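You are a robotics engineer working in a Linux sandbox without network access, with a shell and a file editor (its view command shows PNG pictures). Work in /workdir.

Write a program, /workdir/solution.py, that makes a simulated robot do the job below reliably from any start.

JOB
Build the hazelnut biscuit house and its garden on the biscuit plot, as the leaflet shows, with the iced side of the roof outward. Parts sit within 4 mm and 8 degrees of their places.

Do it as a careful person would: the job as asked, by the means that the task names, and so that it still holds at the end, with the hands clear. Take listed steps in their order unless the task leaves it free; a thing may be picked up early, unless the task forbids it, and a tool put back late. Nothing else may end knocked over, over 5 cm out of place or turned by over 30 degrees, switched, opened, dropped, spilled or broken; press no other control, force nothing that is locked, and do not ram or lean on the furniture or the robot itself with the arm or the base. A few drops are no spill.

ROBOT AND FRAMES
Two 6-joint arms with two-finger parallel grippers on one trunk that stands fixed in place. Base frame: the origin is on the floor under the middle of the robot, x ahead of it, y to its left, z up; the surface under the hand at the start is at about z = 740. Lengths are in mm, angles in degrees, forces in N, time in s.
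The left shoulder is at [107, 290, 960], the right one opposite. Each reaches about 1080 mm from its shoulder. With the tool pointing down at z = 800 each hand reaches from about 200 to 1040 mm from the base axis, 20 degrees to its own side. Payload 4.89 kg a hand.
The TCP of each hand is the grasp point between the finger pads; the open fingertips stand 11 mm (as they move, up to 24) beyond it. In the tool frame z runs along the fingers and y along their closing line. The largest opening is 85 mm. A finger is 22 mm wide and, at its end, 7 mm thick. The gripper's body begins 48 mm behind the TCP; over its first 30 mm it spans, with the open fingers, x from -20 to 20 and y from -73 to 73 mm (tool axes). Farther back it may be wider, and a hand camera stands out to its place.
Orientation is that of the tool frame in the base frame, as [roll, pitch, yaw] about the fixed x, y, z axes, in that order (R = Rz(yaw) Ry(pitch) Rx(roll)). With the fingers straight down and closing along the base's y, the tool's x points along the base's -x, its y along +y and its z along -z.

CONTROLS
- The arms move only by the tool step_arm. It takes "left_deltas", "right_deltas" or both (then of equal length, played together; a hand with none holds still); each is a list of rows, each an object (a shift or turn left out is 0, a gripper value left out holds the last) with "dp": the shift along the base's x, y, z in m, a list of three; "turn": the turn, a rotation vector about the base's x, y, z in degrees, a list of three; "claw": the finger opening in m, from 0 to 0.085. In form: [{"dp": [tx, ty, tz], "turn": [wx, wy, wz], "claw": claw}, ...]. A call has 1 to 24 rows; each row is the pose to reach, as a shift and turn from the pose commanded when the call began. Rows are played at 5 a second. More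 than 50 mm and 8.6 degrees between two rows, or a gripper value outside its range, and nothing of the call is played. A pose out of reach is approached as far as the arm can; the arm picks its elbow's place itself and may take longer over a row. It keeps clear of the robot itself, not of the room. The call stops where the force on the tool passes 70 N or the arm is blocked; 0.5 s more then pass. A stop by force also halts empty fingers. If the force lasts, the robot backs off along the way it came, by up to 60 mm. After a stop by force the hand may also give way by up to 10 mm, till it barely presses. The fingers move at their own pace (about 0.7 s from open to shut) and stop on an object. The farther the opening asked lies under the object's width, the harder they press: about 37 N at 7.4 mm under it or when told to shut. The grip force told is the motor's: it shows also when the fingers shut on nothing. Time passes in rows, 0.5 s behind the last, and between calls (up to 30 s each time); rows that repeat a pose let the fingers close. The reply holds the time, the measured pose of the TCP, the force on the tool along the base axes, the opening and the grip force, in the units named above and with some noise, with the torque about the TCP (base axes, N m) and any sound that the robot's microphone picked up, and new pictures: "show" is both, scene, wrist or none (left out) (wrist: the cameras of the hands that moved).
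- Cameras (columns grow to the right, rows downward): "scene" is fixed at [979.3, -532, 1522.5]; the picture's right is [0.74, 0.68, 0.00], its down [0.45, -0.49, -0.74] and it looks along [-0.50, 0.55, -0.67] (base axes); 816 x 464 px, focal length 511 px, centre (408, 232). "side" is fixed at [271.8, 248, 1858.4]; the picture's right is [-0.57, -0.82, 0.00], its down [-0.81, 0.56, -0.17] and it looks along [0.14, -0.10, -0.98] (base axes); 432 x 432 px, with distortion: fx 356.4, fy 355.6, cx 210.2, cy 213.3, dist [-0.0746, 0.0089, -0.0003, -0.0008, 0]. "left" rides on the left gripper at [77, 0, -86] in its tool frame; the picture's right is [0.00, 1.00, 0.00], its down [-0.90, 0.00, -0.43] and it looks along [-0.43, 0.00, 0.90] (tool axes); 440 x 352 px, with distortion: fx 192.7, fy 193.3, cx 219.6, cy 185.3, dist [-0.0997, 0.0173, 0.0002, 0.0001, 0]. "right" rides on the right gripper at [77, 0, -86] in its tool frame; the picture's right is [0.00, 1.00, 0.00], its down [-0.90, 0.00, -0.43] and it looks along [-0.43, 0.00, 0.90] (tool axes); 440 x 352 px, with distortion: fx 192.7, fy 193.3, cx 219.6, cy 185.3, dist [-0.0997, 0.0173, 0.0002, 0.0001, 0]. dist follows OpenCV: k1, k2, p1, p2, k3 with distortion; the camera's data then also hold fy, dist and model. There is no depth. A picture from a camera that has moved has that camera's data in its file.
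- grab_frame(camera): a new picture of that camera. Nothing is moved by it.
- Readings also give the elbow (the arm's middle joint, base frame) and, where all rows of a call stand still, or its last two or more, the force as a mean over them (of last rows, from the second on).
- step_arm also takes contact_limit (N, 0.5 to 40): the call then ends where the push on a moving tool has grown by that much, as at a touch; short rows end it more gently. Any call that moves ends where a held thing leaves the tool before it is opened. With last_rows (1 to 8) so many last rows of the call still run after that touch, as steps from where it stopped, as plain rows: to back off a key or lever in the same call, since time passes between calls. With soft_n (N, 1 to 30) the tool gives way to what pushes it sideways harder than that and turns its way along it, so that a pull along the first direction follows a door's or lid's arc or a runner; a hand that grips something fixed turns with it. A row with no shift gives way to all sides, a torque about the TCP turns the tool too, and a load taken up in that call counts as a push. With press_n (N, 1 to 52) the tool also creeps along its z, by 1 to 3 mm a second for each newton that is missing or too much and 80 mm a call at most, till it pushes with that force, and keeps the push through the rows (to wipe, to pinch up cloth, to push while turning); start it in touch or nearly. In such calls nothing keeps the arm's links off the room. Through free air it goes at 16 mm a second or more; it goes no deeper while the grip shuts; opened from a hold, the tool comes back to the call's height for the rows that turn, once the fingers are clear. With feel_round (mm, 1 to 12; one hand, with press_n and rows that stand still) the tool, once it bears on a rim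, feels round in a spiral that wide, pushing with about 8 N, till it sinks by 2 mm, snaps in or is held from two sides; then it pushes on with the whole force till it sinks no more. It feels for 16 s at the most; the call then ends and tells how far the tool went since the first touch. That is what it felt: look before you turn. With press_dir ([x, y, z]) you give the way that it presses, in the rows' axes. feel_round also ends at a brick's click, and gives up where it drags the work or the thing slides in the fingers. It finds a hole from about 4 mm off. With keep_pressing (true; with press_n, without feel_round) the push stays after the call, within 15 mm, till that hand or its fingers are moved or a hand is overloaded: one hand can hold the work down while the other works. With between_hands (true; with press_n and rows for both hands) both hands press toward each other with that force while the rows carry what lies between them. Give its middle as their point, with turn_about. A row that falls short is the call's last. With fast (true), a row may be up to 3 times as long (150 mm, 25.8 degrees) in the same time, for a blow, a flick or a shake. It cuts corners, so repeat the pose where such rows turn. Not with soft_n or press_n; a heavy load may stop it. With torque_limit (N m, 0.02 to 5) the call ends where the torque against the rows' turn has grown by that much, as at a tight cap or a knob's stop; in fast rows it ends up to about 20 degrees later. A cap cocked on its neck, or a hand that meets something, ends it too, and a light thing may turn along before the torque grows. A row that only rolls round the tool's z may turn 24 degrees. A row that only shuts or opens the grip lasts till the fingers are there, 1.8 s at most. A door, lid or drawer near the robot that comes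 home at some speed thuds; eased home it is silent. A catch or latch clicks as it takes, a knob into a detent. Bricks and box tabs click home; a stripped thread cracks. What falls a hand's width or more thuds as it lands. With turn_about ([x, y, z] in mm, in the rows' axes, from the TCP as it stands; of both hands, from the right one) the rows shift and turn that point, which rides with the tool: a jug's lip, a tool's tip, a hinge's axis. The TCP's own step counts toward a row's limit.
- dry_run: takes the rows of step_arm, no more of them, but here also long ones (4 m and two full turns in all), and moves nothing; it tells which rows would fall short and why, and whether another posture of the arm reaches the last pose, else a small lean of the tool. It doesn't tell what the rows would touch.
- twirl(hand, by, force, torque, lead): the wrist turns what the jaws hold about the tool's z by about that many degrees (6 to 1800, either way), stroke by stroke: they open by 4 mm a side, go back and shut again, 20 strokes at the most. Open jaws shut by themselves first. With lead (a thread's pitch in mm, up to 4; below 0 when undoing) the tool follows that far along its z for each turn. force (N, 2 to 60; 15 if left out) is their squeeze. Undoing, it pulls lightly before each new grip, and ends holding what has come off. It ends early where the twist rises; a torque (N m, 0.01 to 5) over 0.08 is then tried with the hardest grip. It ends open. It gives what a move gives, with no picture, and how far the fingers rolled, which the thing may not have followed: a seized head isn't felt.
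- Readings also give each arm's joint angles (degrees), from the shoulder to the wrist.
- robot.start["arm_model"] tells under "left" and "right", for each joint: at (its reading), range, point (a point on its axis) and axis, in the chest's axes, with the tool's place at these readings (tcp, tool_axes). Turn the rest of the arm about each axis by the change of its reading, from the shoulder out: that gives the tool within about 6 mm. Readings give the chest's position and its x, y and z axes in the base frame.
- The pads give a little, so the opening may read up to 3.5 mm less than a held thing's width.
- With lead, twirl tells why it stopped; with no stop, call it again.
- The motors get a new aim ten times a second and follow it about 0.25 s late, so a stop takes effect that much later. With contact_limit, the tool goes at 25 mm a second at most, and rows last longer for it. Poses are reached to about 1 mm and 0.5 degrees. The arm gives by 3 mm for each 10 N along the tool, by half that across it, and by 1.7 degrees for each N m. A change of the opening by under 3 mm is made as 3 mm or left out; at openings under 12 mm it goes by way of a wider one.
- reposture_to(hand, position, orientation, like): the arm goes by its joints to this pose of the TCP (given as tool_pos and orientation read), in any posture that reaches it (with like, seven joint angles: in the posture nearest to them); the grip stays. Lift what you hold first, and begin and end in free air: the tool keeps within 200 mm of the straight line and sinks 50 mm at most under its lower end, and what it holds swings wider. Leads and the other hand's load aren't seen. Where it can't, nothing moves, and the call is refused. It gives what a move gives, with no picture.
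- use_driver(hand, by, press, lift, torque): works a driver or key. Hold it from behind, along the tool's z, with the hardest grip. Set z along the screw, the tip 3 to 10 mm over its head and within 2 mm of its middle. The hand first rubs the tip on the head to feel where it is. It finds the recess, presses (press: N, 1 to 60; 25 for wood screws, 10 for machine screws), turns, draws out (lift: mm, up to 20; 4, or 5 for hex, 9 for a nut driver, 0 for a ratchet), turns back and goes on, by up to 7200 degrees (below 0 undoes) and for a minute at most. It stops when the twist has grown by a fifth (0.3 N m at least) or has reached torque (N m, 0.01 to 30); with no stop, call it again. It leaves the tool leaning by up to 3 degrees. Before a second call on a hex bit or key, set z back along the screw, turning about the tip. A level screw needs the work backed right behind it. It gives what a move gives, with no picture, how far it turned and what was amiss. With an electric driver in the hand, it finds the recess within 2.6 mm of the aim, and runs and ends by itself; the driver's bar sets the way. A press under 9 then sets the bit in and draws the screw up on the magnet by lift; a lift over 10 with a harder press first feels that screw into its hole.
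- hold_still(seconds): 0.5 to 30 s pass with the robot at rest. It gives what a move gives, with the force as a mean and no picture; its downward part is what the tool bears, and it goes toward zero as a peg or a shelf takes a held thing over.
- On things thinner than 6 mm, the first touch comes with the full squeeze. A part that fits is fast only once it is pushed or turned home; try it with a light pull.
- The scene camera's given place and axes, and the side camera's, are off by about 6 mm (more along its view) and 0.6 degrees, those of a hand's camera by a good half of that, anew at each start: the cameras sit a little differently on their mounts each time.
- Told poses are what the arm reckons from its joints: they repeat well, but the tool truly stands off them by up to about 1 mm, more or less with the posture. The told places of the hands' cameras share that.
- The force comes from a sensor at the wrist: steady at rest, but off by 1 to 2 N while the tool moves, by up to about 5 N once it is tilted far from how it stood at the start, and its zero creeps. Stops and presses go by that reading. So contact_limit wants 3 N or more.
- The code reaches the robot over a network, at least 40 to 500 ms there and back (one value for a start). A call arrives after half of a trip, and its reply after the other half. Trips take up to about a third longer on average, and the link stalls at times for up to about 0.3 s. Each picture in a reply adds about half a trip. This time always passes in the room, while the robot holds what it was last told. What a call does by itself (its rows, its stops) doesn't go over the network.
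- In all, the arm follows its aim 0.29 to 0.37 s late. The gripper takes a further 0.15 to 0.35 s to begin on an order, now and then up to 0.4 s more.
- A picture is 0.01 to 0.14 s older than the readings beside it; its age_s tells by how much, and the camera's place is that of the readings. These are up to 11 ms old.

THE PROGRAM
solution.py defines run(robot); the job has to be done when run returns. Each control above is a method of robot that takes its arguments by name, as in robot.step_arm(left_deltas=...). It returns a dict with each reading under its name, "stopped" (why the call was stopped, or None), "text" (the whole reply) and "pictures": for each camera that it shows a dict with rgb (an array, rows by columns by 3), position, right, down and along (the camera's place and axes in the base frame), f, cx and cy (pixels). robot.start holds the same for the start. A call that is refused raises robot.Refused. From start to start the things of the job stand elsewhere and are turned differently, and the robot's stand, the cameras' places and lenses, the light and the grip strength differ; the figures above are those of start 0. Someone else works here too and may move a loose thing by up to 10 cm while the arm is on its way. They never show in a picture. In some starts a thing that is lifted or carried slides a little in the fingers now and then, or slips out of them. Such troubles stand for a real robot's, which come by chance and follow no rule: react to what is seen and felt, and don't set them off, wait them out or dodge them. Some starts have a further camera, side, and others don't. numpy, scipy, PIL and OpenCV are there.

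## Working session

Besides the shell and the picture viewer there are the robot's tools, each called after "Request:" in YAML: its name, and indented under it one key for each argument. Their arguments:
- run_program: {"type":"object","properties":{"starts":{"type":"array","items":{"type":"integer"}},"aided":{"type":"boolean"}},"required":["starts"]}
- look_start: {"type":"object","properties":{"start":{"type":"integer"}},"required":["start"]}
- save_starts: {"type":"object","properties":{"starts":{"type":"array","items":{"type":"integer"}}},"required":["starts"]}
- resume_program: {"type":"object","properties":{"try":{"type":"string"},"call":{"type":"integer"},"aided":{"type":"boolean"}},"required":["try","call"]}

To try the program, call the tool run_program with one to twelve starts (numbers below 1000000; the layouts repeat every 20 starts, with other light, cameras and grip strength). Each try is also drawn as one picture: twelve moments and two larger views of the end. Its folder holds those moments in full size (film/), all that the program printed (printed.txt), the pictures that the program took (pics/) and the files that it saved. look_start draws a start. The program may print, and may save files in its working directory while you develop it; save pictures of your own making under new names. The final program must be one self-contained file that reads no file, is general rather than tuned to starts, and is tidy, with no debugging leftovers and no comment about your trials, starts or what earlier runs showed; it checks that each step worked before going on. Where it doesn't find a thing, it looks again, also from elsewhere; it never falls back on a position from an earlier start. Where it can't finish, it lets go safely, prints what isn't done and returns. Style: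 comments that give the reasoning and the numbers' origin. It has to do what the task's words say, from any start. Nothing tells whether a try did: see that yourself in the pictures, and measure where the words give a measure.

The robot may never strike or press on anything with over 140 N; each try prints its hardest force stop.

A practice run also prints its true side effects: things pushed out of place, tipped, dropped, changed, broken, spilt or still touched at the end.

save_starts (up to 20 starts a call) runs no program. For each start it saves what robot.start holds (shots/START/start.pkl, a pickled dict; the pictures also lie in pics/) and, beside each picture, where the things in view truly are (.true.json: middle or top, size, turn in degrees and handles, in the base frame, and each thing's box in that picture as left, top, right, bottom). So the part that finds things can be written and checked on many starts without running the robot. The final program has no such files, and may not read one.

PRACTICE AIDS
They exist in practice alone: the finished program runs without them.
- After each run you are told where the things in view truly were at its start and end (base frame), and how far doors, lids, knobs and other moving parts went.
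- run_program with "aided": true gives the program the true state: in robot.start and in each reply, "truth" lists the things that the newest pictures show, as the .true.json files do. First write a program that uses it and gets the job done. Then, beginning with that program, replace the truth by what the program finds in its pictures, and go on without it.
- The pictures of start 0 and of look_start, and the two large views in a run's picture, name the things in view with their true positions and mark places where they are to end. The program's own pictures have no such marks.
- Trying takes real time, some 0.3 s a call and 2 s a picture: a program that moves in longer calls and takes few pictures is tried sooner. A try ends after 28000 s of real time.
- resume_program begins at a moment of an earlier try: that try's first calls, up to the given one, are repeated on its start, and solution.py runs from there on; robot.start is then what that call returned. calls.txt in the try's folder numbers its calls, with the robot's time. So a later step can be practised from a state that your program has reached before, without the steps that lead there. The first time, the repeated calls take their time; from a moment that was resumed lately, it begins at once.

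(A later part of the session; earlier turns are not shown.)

```bash
cd /workdir/dev; cat parts/78_choose.py; grep -n "apart\|\.solve(" parts/50_plan.py parts/60_scene.py parts/65_search.py
```

```text
# ----------------------------------------------------------------------------- choosing holds

Hold = collections.namedtuple("Hold", "merit hand grasp tool")


def best_first(holds):
    return sorted(holds, key=lambda hold: -hold.merit)


class Planner(Eyes):
    def __init__(self, robot):
        super().__init__(robot)
        self.failed = []                            # tool poses at which a pick has failed

    def placings(self, step, fallen=()):
        """The holds that fit at a part's place, with room to let go."""
        scene, holds, grasps = self.scene, [], placing_grasps(step)
        if fallen and step.kind not in RODS:        # as it lies, it may have to be taken at a slant
            grasps += [Grasp(pinch.pose, pinch.width, pinch.merit - 8) for pinch in face_pinches(step.kind)]
        target, obstacles = part(step.kind, scene.plot @ step.release), scene.obstacles(fallen)
        for grasp, flip in itertools.product(grasps, symmetries(target)):
            tool = target.pose @ flip @ grasp.pose
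            if tool[2, 2] > -0.5:
                continue
            room = min(obstacles.clearance(tool @ shift(z=-back), grasp.width + slack)
                       for back, slack in ((0, 0), (0, step.slack), (30, step.slack)))
            eye = carry(inverse(scene.plot) @ tool, (90, 0, 0))     # over the plot it sees more of it
            for hand in self.hands:
                if room >= 0 and self.usable(hand, tool, grasp.width, obstacles, 0):
                    merit = (grasp.merit + min(room, 4) - np.linalg.norm(eye[:2]) / 100
                             - 12 * tool[:3, 2] @ target.pose[:3, 2]
                             - hand.strain(tool, moved(tool, (0, 0, step.entry + 45))))
                    holds += [Hold(merit, hand, grasp, tool)] * bool(np.isfinite(merit))
        return best_first(holds)

    def picks(self, body, grasps):
        """The holds, of those given with their turned twins, that fit on a part where it is: (given, hold)."""
        obstacles, picks = self.scene.obstacles([body]), []
        for given, flip in itertools.product(grasps, symmetries(body)):
            grasp = given.turned(flip)
            tool = body.pose @ grasp.pose
            if tool[2, 2] > -0.45 or obstacles.clearance(tool, grasp.width) < 0.3:
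                continue
            down, *above = (obstacles.clearance(grasp.backed(tool, by), grasp.open) for by in (0, 4, 18, 35))
            if min(down, *above) < 0.3:
                continue
            failures = sum(abs(tool - old)[:3, :3].max() < 0.15 and np.linalg.norm((tool - old)[:3, 3]) < 8
                           for old in self.failed)
            for hand in self.hands:
                if self.usable(hand, tool, grasp.open, obstacles, 0):
                    merit = (min(*above, 4) - 3 * failures + hand.sign * tool[1, 3] / 200
                             - hand.strain(tool, grasp.backed(tool, 60)))
                    picks += [(given, Hold(merit, hand, grasp, tool))] * bool(np.isfinite(merit))
        return picks

    def direct(self, bodies, placings):
        """The best spare part that one hand can both pick and place: (part, pick, placing), or None."""
        choices = []
        for body in bodies:
            for given, pick in self.picks(body, list(dict.fromkeys(placing.grasp for placing in placings))):
                for placing in (p for p in placings if p.grasp is given and p.hand is pick.hand):
                    way = pick.hand.stance(placing.tool) - pick.hand.stance(pick.tool)
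                    effort = (np.linalg.norm(way[:2]) + 3 * abs(way[5])) / 200
                    choices.append((placing.merit + pick.merit - effort, body, pick, placing))
        return max(choices, key=lambda choice: choice[0])[1:] if choices else None

    def rescues(self, body):
        """All holds that fit on a fallen part."""
        return best_first(pick._replace(merit=pick.merit + pick.grasp.merit - 4 * pick.tool[2, 2])
                          for _, pick in self.picks(body, rescue_grasps(body.kind)))

    def roomy_poses(self, body, offsets, headings):
        """Poses of a part laid flat at some offsets, the roomiest first and at least 25 mm apart."""
        obstacles, options, kept = self.scene.obstacles([body]), [], []
        for heading in headings:
            flat = turned_about_centre(laid_flat(body), (0, 0, heading))
            levels, costs = obstacles.crowding(carry(flat.pose, thinned(body.shape.core, 150)) + offsets[:, None])
            lifts = levels - carry(flat.pose, body.shape.points)[:, 2].min()
            costs = costs + np.linalg.norm(offsets, axis=1) / 30 + abs(heading) / 45
            options += [(costs[k], moved(flat.pose, offsets[k] + UP * lifts[k])) for k in np.argsort(costs)[:150]]
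        for _, pose in sorted(options, key=lambda option: option[0]):
            if all(np.linalg.norm(np.hstack(between(pose, other))) > 25 for other in kept):
                kept.append(pose)
        return kept

    def would_serve(self, body, pose, placings):
        """Whether a fallen part could be passed from hand to hand if it lay at another pose."""
        actual, body.pose = body.pose, pose
        choice = self.relay(body, self.rescues(body), placings)
        body.pose = actual
        return choice is not None

    def clearing(self, body, picks, placings):
        """How to lay a cramped part down at a better spot: (pick, the tool's pose there), or None."""
        obstacles = self.scene.obstacles([body])
        for pose in self.roomy_poses(body, grid(span(300, 10), span(300, 10), [0]), (0, -45, 45, -90, 90))[:20]:
            for pick in picks[:20]:
                tool = pose @ pick.grasp.pose
                if self.usable(pick.hand, tool, pick.grasp.open, obstacles, 0) and pick.hand.strain(tool) < 4:
                    if self.would_serve(body, pose, placings):
                        return pick, tool
                    break
        return None

    def sliding(self, body, placings):
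        """How shut fingers can press on a part and slide it to a better spot: (hand, tool, shift), or None."""
        obstacles, everything = self.scene.obstacles([body]), self.scene.obstacles()
        core, rim = (carry(body.pose, thinned(points, 150)) for points in (body.shape.core, body.shape.points))
        offsets = np.array([(x, y, 0) for radius in (20, 45, 75, 110) for x, y in ring(0, 0, radius, 24)])
        swept = rim + UP + offsets[:, None, None] * np.linspace(0, 1, 20)[:, None, None]
        gaps = np.array([other.distance(swept).min(2) for other in obstacles.bodies])
        offsets = offsets[(gaps > np.minimum(gaps[..., :1], 0) - 0.8).all((0, 2))]
        poses = self.roomy_poses(body, offsets, (0,))[:10] if len(offsets) else []
        spots = core[np.argsort(np.linalg.norm(core - core.mean(0), axis=1))[np.array([0, 1, 3, 6]) * len(core) // 10]]
        leans = [(0, 0)] + ring(0, 0, 25, 8) + ring(0, 0, 45, 8)
        for pose in sorted(poses, key=lambda pose: not self.would_serve(body, pose, placings)):
            by = (body.at(pose).centre - body.centre) * (1, 1, 0)
            for lean, spot, heading, hand in itertools.product(leans, spots, (0, 45, -45, 90, -90), self.hands):
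                tool = stance_poses([*spot, *lean, heading])[0] @ shift(z=-SHUT_TIP - 6)
                if (all(self.usable(hand, moved(tool, by * share), 0, obstacles, 1) for share in (0, 0.3, 0.6, 1))
                        and everything.clearance(tool @ shift(z=-12), 0) > 0 and hand.strain(tool) < 4):
                    return hand, tool, by
        return None

    def relay(self, body, picks, placings):
        """How one hand picks up a fallen part and the other takes it over: (pick, give, take, placing), or None."""
        pairs = [(pick, placing.grasp.turned(flip), placing) for pick in picks[:60] for placing in placings[:150]
                 for flip in symmetries(body) if pick.hand is not placing.hand]
        pairs = [(pick, grasp, placing) for pick, grasp, placing in pairs
                 if -0.75 < pick.grasp.pose[:3, 2] @ grasp.pose[:3, 2] < 0.7]        # 45 to 140 degrees apart
        pairs.sort(key=lambda pair: -pair[0].merit - pair[2].merit / 2)
        room = functools.lru_cache(None)(room_beside)
        for least in (6, 3):
            fitting = (pair for pair in pairs[:4000] if room(pair[0].grasp, pair[1]) >= least)
            for pick, grasp, placing in itertools.islice(fitting, 12):
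                pose = self.meeting(body, pick, grasp, placing)
                if pose is not None:
                    return (pick, pick._replace(tool=pose @ pick.grasp.pose),
                            Hold(0, placing.hand, grasp, pose @ grasp.pose), placing)
        return None

    def meeting(self, body, pick, grasp, placing):
        """The part's pose for a handover: low over a free spot, each hand leaning in from its own side."""
        giver, taker, obstacles = pick.hand, placing.hand, self.scene.obstacles([body])
        heights, hazard = obstacles.heights(15), obstacles.hazards()
        a, b = pick.grasp.pose[:3, 2], grasp.pose[:3, 2]
        middle, across = unit(a + b), unit(a - b)
        own = frame(body.shape.centre, np.c_[across, np.cross(middle, across), middle])
        upright = frame(axes=[[0, taker.sign, 0], [taker.sign, 0, 0], [0, 0, -1]])
        outline = thinned(body.shape.points, 80)
        cloud = np.vstack([outline] + [carry(g.pose, gripper_points(g.open)[::4]) for g in (pick.grasp, grasp)])
        spots, options = grid(np.arange(380, 760, 40), span(400, 40), [0]), []
        for roll, pitch, yaw in itertools.product(span(15, 15), span(20, 20), span(70, 35)):
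            pose = turn(z=yaw) @ turn(roll) @ turn(y=pitch) @ upright @ inverse(own)
            points = carry(pose, cloud) + spots[:, None]
            cells = obstacles.cells(points)
            lifts = (heights[cells] + 22 - points[..., 2]).max(1)
            costs = ((lifts + points[:, :80, 2].min(1) - TABLE) / 25 + hazard[cells][:, :80].mean(1)
                     + cdist(spots[:, :2], [pick.tool[:2, 3], placing.tool[:2, 3]]).sum(1) / 300
                     + (abs(roll) + abs(pitch) + abs(yaw) / 2) / 40)
            options += [(costs[k], moved(pose, spots[k] + (0, 0, lifts[k]))) for k in np.argsort(costs)[:30]]
        for _, pose in sorted(options, key=lambda option: option[0])[:500:2]:
            give, take = pose @ pick.grasp.pose, pose @ grasp.pose
            if (giver.strain(give) < 3 and taker.strain(take) < 3 and self.apart(taker, take, give) > 20
                    and all(self.usable(hand, tool @ shift(z=-back), 40, obstacles, 8)
                            for hand, tool in ((giver, give), (taker, take)) for back in (0, 100))
                    and self.can_meet(giver, give, taker, take)):
                return pose
        return None

    def can_meet(self, giver, give, taker, take):
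        """Asks the robot whether its parked arms can come to these poses, one after the other."""
        def line(hand, pose):
            return list(stance_poses(np.linspace(hand.stance(), hand.stance(pose), 9)[1:]))

        first = line(giver, give) + [give] * 9
        second = [taker.pose] * 8 + line(taker, take @ shift(z=-70)) + [take]
        return "fall short" not in self.robot.dry_run(**giver.rows(first), **taker.rows(second))["text"]


def room_beside(give, take):
    """The least gap between two hands on one part, as the one comes and the other leaves."""
    def gap(standing, width, moving, ways):
        hand = [Body("hand", shape, standing.pose) for shape in gripper_shapes(round(width))]
        near = Obstacles(hand, -1e4, np.zeros((1, 3)))
        return min(near.clearance(moving.backed(moving.pose, by), moving.open) for by in ways)

    least = gap(give, give.width, take, (0,))
    return least if least < 3 else min(least, gap(give, give.width, take, (15, 35)),
                                       gap(take, take.width, give, (0, 12, 30)))

parts/50_plan.py:6:    """Points on the edges of the hand's boxes, about 9 mm apart."""
parts/50_plan.py:65:            if body.shape.radius > 150:             # boards: their points lie too far apart to cover them
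parts/50_plan.py:220:    """Points 2 mm apart in a part's x-z plane."""
```

```bash
cd /workdir/dev; cat parts/50_plan.py
```

```text
# ----------------------------------------------------------------------------- keeping clear

@functools.lru_cache(64)
def gripper_points(opening):
    """Points on the edges of the hand's boxes, about 9 mm apart."""
    points = []
    for least, most in gripper_boxes(opening):
        axes = [np.linspace(a, b, int((b - a) / 9) + 2) for a, b in zip(least, most)]
        lattice = grid(*axes)
        points.append(lattice[((lattice == least) | (lattice == most)).sum(1) >= 2])
    return np.vstack(points)


class Obstacles:
    """What stands on the table, for testing poses and for planning ways over it."""

    CELL = 3.0
    CORNER = np.array([0.0, -900.0])

    def __init__(self, bodies, table, boards):
        self.bodies, self.table, self.boards = bodies, table, boards
        self.far = boards[:, 0].max() + 25
        self.points = np.vstack([carry(b.pose, b.shape.points) for b in bodies])

    def leaflet_gap(self, points):
        """The leaflet stands somewhere beyond x = `far`; it leans back 30 degrees and is 270 mm tall."""
        height = points[..., 2] - self.table
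        return np.maximum((self.far - points[..., 0]) * 0.866 + height / 2, height - 270)

    def clearance(self, tool, opening):
        """The least gap between the hand and anything else, up to 20 mm; below 0 they overlap."""
        boxes = gripper_boxes(opening)
        corners = carry(tool, np.vstack([grid(*zip(*corners)) for corners in boxes]))
        gap = min(20.0, corners[:, 2].min() - self.table, self.leaflet_gap(corners).min() + 10)
        local = carry(inverse(tool), self.points)
        local = local[(abs(local - (22, 0, -62)) < (100, 90, 108)).all(1)]
        if len(local):
            outside = np.maximum(boxes[:, :1] - local, local - boxes[:, 1:])
            gap = min(gap, (np.linalg.norm(np.maximum(outside, 0), axis=2) + np.minimum(outside.max(2), 0)).min())
        for body in self.bodies:
            if np.linalg.norm(body.centre - tool[:3, 3]) < body.shape.radius + 130:
                gap = min(gap, body.distance(corners).min())
        return float(gap)

    def arm_clear(self, links):
        # A window sill juts out to within 165 mm of the left rack, 240 mm over the table; its wall is 60 mm farther.
        aside = links[:, 1] - self.boards[:, 1].max() - 55 * (links[:, 2] > self.table + 400)
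        if self.leaflet_gap(links).min() < 55 or aside.max() > 98:
            return False
        low = links[links[:, 2] < self.points[:, 2].max() + 65]
        return not len(low) or (low[:, 2].min() > self.table + 70
                                and np.linalg.norm(low[:, None] - self.points[::3], axis=2).min() > 65)

    def cells(self, points):
        index = ((points[..., :2] - self.CORNER) / self.CELL).astype(int)
        return np.clip(index[..., 0], 0, 399), np.clip(index[..., 1], 0, 599)

    def heights(self, margin):
        """The height of the highest thing within a margin of each place."""
        beyond = self.CORNER[0] + np.arange(400) * self.CELL - self.far
        heights = np.tile(self.table + np.clip(beyond * 1.73, 0, 270)[:, None], 600).astype(np.float32)
        points = np.vstack([self.points] + [carry(b.pose, b.shape.core) for b in self.bodies])
        for body in self.bodies:
            if body.shape.radius > 150:             # boards: their points lie too far apart to cover them
                top = carry(body.pose, np.c_[body.shape.loops[0], np.full(4, body.shape.high)] @ body.shape.axes.T)
                if np.ptp(top[:, 2]) < 5:
                    cv2.fillConvexPoly(heights, np.c_[self.cells(top)[::-1]].astype(np.int32), float(top[:, 2].max()))
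        np.maximum.at(heights, self.cells(points), points[:, 2])
        size = 2 * round(margin / self.CELL) + 1
        return cv2.dilate(heights, cv2.getStructuringElement(cv2.MORPH_ELLIPSE, (size, size)))

    def over(self, stances, cloud, heights, gap):
        """The stances raised till a cloud of tool points clears the heights, climbing 1 in 1 at most."""
        poses = stance_poses(stances)
        points = cloud @ np.swapaxes(poses[:, :3, :3], 1, 2) + poses[:, None, :3, 3]
        need = stances[:, 2] + np.maximum((heights[self.cells(points)] + gap - points[..., 2]).max(1), 0)
        steps = np.diff(stances, axis=0)
        run = np.append(0, np.cumsum(np.linalg.norm(steps[:, :2], axis=1) + np.linalg.norm(steps[:, 3:], axis=1) / 2))
        raised = stances.copy()
        raised[:, 2] = (need[None] - abs(run[:, None] - run[None])).max(1)
        return raised, points + (raised - stances)[:, None, :3]

    def free_way(self, start, goal, opening):
        """A way for an empty hand: straight, and 20 mm over everything."""
        count = int(np.linalg.norm(goal[:2] - start[:2]) / 8 + np.linalg.norm(goal[3:] - start[3:]) / 4) + 2
        raised, _ = self.over(np.linspace(start, goal, count), gripper_points(opening), self.heights(15), 20)
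        return np.vstack([start, raised, goal])

    def margins(self):
        """For each place, how far it lies inside the boards' common outline; there surely is table under that."""
        inside = np.zeros((400, 600), np.uint8)
        cv2.fillConvexPoly(inside, cv2.convexHull(np.c_[self.cells(self.boards)[::-1]].astype(np.int32)), 1)
        return cv2.distanceTransform(inside, cv2.DIST_L2, 3) * self.CELL

    def hazards(self):
        """For each place, how bad it is if a part falls there: among others, or near the table's edge."""
        return 2.0 * (self.heights(24) > self.table + 32) + 4 * np.exp(-self.margins() / 25)

    def crowding(self, points):
        """For each set of points of a flat part: the level that it would lie at, and how badly it would lie."""
        cells = self.cells(points)
        under = self.heights(0)[cells]
        level = under.max(1)
        hemmed = sum(np.minimum(self.heights(margin)[cells].max(1) - level, 25) for margin in (16, 35)) / 2
        return level, (hemmed + level - np.percentile(under, 35, axis=1) + (level - self.table) / 10
                       + 100 * (self.margins()[cells] == 0).mean(1))

    def low_way(self, hand, pose):
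        """A way for a hand with a part: short and low, over the boards and not over other parts.

        A part that slips then only topples where it can be picked up again.  It goes just so
        high that it leaves the fingers before it lands, lest it be dragged along.
        """
        start, goal = hand.stance(), hand.stance(pose)
        own = thinned(carry(hand.load.pose, hand.load.shape.points), 150)
        cloud = np.vstack([own + (0, 0, max(hand.depth - 10, 3)), gripper_points(hand.opening)])
        heights, hazard = self.heights(8), self.hazards()

        def way(corners, turning, count):
            run = np.append(0, np.cumsum(np.linalg.norm(np.diff(corners, axis=0), axis=1) + 1e-3))
            share = np.linspace(0, 1, count)
            turned = np.clip((share - turning[0]) / (turning[1] - turning[0]), 0, 1)
            stances = start + turned[:, None] * (goal - start)
            stances[:, :2] = np.array([np.interp(share * run[-1], run, c) for c in corners.T]).T
            stances[1:-1, 2] = self.table
            return self.over(stances, cloud, heights, 15)

        def cost(choice):
            stances, points = way(*choice, 36)
            steps, points = np.diff(stances, axis=0), points[1:, :len(own)]
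            time = np.maximum(np.linalg.norm(steps[:, :3], axis=1), 4 * np.linalg.norm(steps[:, 3:], axis=1))
            risk = 1 + (points[..., 2].min(1) - self.table) / 40 + hazard[self.cells(points)].mean(1)
            return time @ risk + (stances[0, 2] - start[2] + stances[-1, 2] - goal[2]) * risk.max()

        lane = unit(stance_poses(start)[0, :2, 0])
        lane *= np.sign(lane @ (goal - start)[:2])
        exits = [start[:2] + lane * length for length in (0, 70, 140, 210)]
        entries = [goal[:2]] + [goal[:2] + offset for radius in (80, 170) for offset in ring(0, 0, radius, 8)]
        ways = [np.array([start[:2], a, b, goal[:2]]) for a in exits for b in entries]
        ways = sorted(ways, key=lambda corners: cost((corners, (0.3, 0.9))))[:7] + ways[:1]
        choices = sorted(itertools.product(ways, [(0, 1), (0.3, 0.9), (0.2, 0.6), (0.5, 1), (0, 0.4)]), key=cost)
        for most, choice in itertools.product((6, 100), choices):
            stances = way(*choice, 140)[0]
            if hand.strain(*stance_poses(stances[::10])) < most:
                return np.vstack([start, stances, goal])
        raise Trouble("there is no way within reach")


# ----------------------------------------------------------------------------- grasps

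SHUT_TIP = fingertip(7)
GAPE = 14.0                                 # how much wider than a part the jaws come down on it
RODS = {"post": 12.0, "roll": 12.0, "chimney": 18.0}


class Grasp:
    """A hold on a part: `pose` is the tool's pose in the part's frame, `approach` its way in, in the tool's."""

    def __init__(self, pose, width, merit, gape=GAPE, approach=(0, 0, 1)):
        self.pose, self.width, self.merit, self.approach = pose, width, merit, np.array(approach, float)
        self.open = min(width + gape, 85.0)

    def turned(self, turning):
        return Grasp(turning @ self.pose, self.width, self.merit, self.open - self.width, self.approach)

    def backed(self, tool, by):
        return tool @ shift(*(-by * self.approach))

    def stand_off(self, kind):
        """How far back along the approach the open fingers are clear of the part."""
        points = carry(inverse(self.pose), SHAPES[kind].points)
        corners = grid([-11, 11], [0], [fingertip(self.width)])
        return (corners @ self.approach).max() - (points[abs(points[:, 0]) < 45] @ self.approach).min() + 8


def from_top(level, offset=0.0, lean=0.0):
    """The tool pose that pinches a standing part by its faces, with the tips at a level."""
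    return shift(offset, 0, level) @ turn(y=lean) @ DOWN @ shift(z=-SHUT_TIP)


# Levels of the fingertips on each part, the deepest and so the firmest first.
TIP_LEVELS = {"wall": (28, 35, 42), "doorway gable": (80, 87, 94), "window gable": (80, 87, 94),
              "door": (12, 19, 26), "foot": (8, 15), "crown": (49, 52), "fence": (6, 12), "post": (12, 20, 28),
              "chimney": (88, 95, 102)}


def placing_grasps(step):
    """The holds by which a part can be put in its place."""
    kind, width = step.kind, RODS.get(step.kind, 7.0)
    if kind == "roll":                              # the tips must stay over the roof's edges
        return [Grasp(turn(y=-90) @ from_top(-4, offset), width, -abs(offset) / 8) for offset in (0, -18, 18, -36, 36)]
    if kind == "roof":                              # only one face is iced, so the camera's side is a choice
        return [Grasp(from_top(48.5 - (30 if step.release is step.place else 16)) @ turn(z=flip), width, 0)
                for flip in (0, 180)]
    return [Grasp(from_top(level, offset, lean), width, -rank - abs(lean) / 6 - abs(offset) / 8)
            for rank, level in enumerate(TIP_LEVELS[kind])
            for offset in ((0, -18, 18) if kind == "wall" else (0,))
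            for lean in ((0, -12, 12, -22, 22) if kind == "door" else (0, -12, 12))]


# Opposite edges, as (x, z, x, z), by which a part that lies flat can be pinched.  Gables and roofs
# are wider than the jaws: they are taken with a finger in the doorway, or with its corner in the
# window or the peg holes.  On the firs' slanting edges the 22 mm wide pads bear on the branch tips.
EDGE_PAIRS = {
    "wall": [(x, -9 * (x < 30), x, 65) for x in (0, 17, 46)],
    "doorway gable": [(14, 16, 64, 16), (0, 41.7, 0, 120)],
    "window gable": [(0, 0, 0, 54.5), (0, 74.5, 0, 120)],
    "roof": [(-41.6, 0, 41.6, 0), (50.4, 0, 68, 0)],
    "door": [(-14, z, 14, z) for z in (8, 18, 28)] + [(0, -9, 0, 45)],
    "foot": [(-26, 1.5, 26, 1.5), (0, -9, 0, 46), (-21, 24, 21, 24)],
    "crown": [(-26, 1.5, 26, 1.5), (0, 0, 0, 76), (-21.5, 25, 21.5, 25), (-15, 49, 15, 49)],
    "fence": [(-30, 12, 30, 12), (0, -9, 0, 32), (15, -9, 15, 32)],
    "post": [(-6, z, 6, z) for z in (-3, 2, 20, 38)],
    "roll": [(-6, z, 6, z) for z in (-50, -25, 25, 50)],
    "chimney": [(-9, z, 9, z) for z in (56, 35, 5)]}


def midplane(kind):
    """Points 2 mm apart in a part's x-z plane."""
    flat = grid(span(70, 2), [0], span(130, 2))
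    return flat[SHAPES[kind].distance(flat) < 0]


@functools.lru_cache(None)
def face_pinches(kind):
    """Holds by the faces from all round, for a part that leans or overhangs."""
    flat, grasps = midplane(kind), []
    for angle, offset, depth in itertools.product(range(0, 360, 15), (0, -15, 15, -30, 30), (24, 14)):
        base = frame(flat.mean(0)) @ turn(y=angle)
        x, _, z = carry(inverse(base), flat).T
        z = z[abs(x - offset) < 11]
        if len(z) and 4 * np.sum(z > z.max() - depth) > 150:            # square millimetres between the pads
            grasps += [Grasp(base @ from_top(z.max() - depth, offset) @ turn(z=flip), RODS.get(kind, 7.0),
                             depth / 10 - abs(offset) / 12 - 2) for flip in (0, 180)]
    return grasps


@functools.lru_cache(None)
def rescue_grasps(kind):
    """Holds on a fallen part, from which the other hand can take it over."""
    thickness, flat, grasps = RODS.get(kind, 7.0), midplane(kind), []
    alone = Obstacles([part(kind, np.eye(4))], -1e4, np.zeros((1, 3)))
    for x1, z1, x2, z2 in EDGE_PAIRS[kind]:
        a, b = np.array([x1, 0, z1], float), np.array([x2, 0, z2], float)
        width = np.linalg.norm(b - a)
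        lever = np.linalg.norm(np.cross(unit(b - a), flat.mean(0) - a)) * len(flat) / 2400    # 1 for a gable
        for face, camera, tilt, spare in itertools.product((1, -1), (1, -1), (0, -30, 30), (1, -2)):
            y, z = camera * unit(b - a), np.array([0, -face, 0.0])
            level = frame((a + b) / 2 + z * (thickness / 2 - spare), np.c_[np.cross(y, z), y, z])
            # Tilted by 30 degrees, a finger dips in with a corner 5.5 mm under its tip's middle, 6 mm aside.
            tool = level @ shift(tilt / 5, 0, -5.5 * bool(tilt)) @ turn(y=tilt) @ shift(z=-fingertip(width))
            gapes = [gape for gape in (GAPE, 10, 6.5, 1.8) if width + gape <= 85
                     and alone.clearance(tool, width + gape) > min(gape / 2 - 1, 1.5)]
            for gape in gapes[:1] + [gape for gape in gapes[1:] if gape == 6.5]:
                merit = -abs(tilt) / 15 - spare / 3 - lever / 12 - 8 / gape
                grasps.append(Grasp(tool, width, merit, gape, turn(y=tilt)[2, :3]))
    return grasps + face_pinches(kind)


def symmetries(body):
    """The turns that leave a part as it was."""
    if body.kind == "roof":
        return [np.eye(4), turn(y=180)]
    if body.kind == "roll":
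        return [turn(z=angle) @ flip for angle in range(0, 360, 90) for flip in (np.eye(4), turn(180))]
    return [turn(z=angle) for angle in range(0, 360, {"post": 45, "chimney": 90}.get(body.kind, 180))]


# ----------------------------------------------------------------------------- the leaflet's steps

class Step:
    """A part's place on the plot, and how it gets there.

    It goes in along `way_out`, first touching `entry` mm from `release`, where it is let go.
    """

    def __init__(self, name, kind, place, entry=9.0, way_out=(0, 0, 1), release=None):
        self.name, self.kind, self.place, self.entry = name, kind, place, entry
        self.way_out = unit(np.array(way_out, float))
        self.release = place if release is None else release
        self.slack = 4.5 if kind == "roof" else 7.0         # how far the jaws open to let go

    def after(self, built):
        """The step as it has to be done once these others are built.

        The second roof panel has no room for a finger under its top edge.  It is set on the pegs
        with that edge 15 mm up (9.5 degrees about the gables' eave corners) and then let down.
        """
        if self.kind != "roof" or not any(step.kind == "roof" for step in built):
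            return self
        tipped = self.place @ shift(0, -3.5, -39.1) @ turn(-9.5) @ shift(0, 3.5, 40.3)
        return Step(self.name, self.kind, self.place, 6.0, self.way_out, tipped)


def sits(body, place):
    """Whether a part is at its place; the job allows 4 mm and 8 degrees."""
    _, face, axis = (body.pose[:3, :3] * place[:3, :3]).sum(0)
    face = 1.0 if body.kind in RODS else face if body.kind == "roof" else abs(face)
    axis = abs(axis) if body.kind in ("roof", "roll", "chimney") else axis
    return (min(face, axis) > np.cos(np.radians(7.5))
            and np.linalg.norm(body.centre - carry(place, body.shape.centre)) < 3.7)


def roof_step(name, side):
    """A roof panel lies on the gables' 45 degree edges, its iced face (+y) outward."""
    place = shift(side * 35.5, 15, 84.5) @ turn(z=-90 * side) @ turn(45) @ shift(y=3.5)
    return Step(name, "roof", place, 12.0, (side, 0, 1))


LENGTHWISE = turn(z=90)
STEPS = [
    Step("left wall", "wall", shift(-48, 15) @ LENGTHWISE), Step("right wall", "wall", shift(48, 15) @ LENGTHWISE),
    Step("doorway gable", "doorway gable", shift(0, -31), 65), Step("window gable", "window gable", shift(0, 61), 65),
    Step("door", "door", shift(-20, -51) @ LENGTHWISE),
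    roof_step("left roof panel", -1), roof_step("right roof panel", 1),
    Step("ridge roll", "roll", shift(0, 15, 126) @ turn(90), 0, release=shift(0, 15, 129) @ turn(90)),
    Step("chimney", "chimney", shift(32, 100)),
    Step("left fir foot", "foot", shift(-112, 60)), Step("right fir foot", "foot", shift(112, 60)),
    Step("left fir crown", "crown", shift(-112, 60) @ LENGTHWISE, 46),
    Step("right fir crown", "crown", shift(112, 60) @ LENGTHWISE, 46),
    Step("left side fence", "fence", shift(-132, -35) @ LENGTHWISE),
    Step("right side fence", "fence", shift(132, -35) @ LENGTHWISE),
    Step("left front fence", "fence", shift(-85, -100)), Step("right front fence", "fence", shift(85, -100)),
    Step("left gate post", "post", shift(-26, -100)), Step("right gate post", "post", shift(26, -100))]
```

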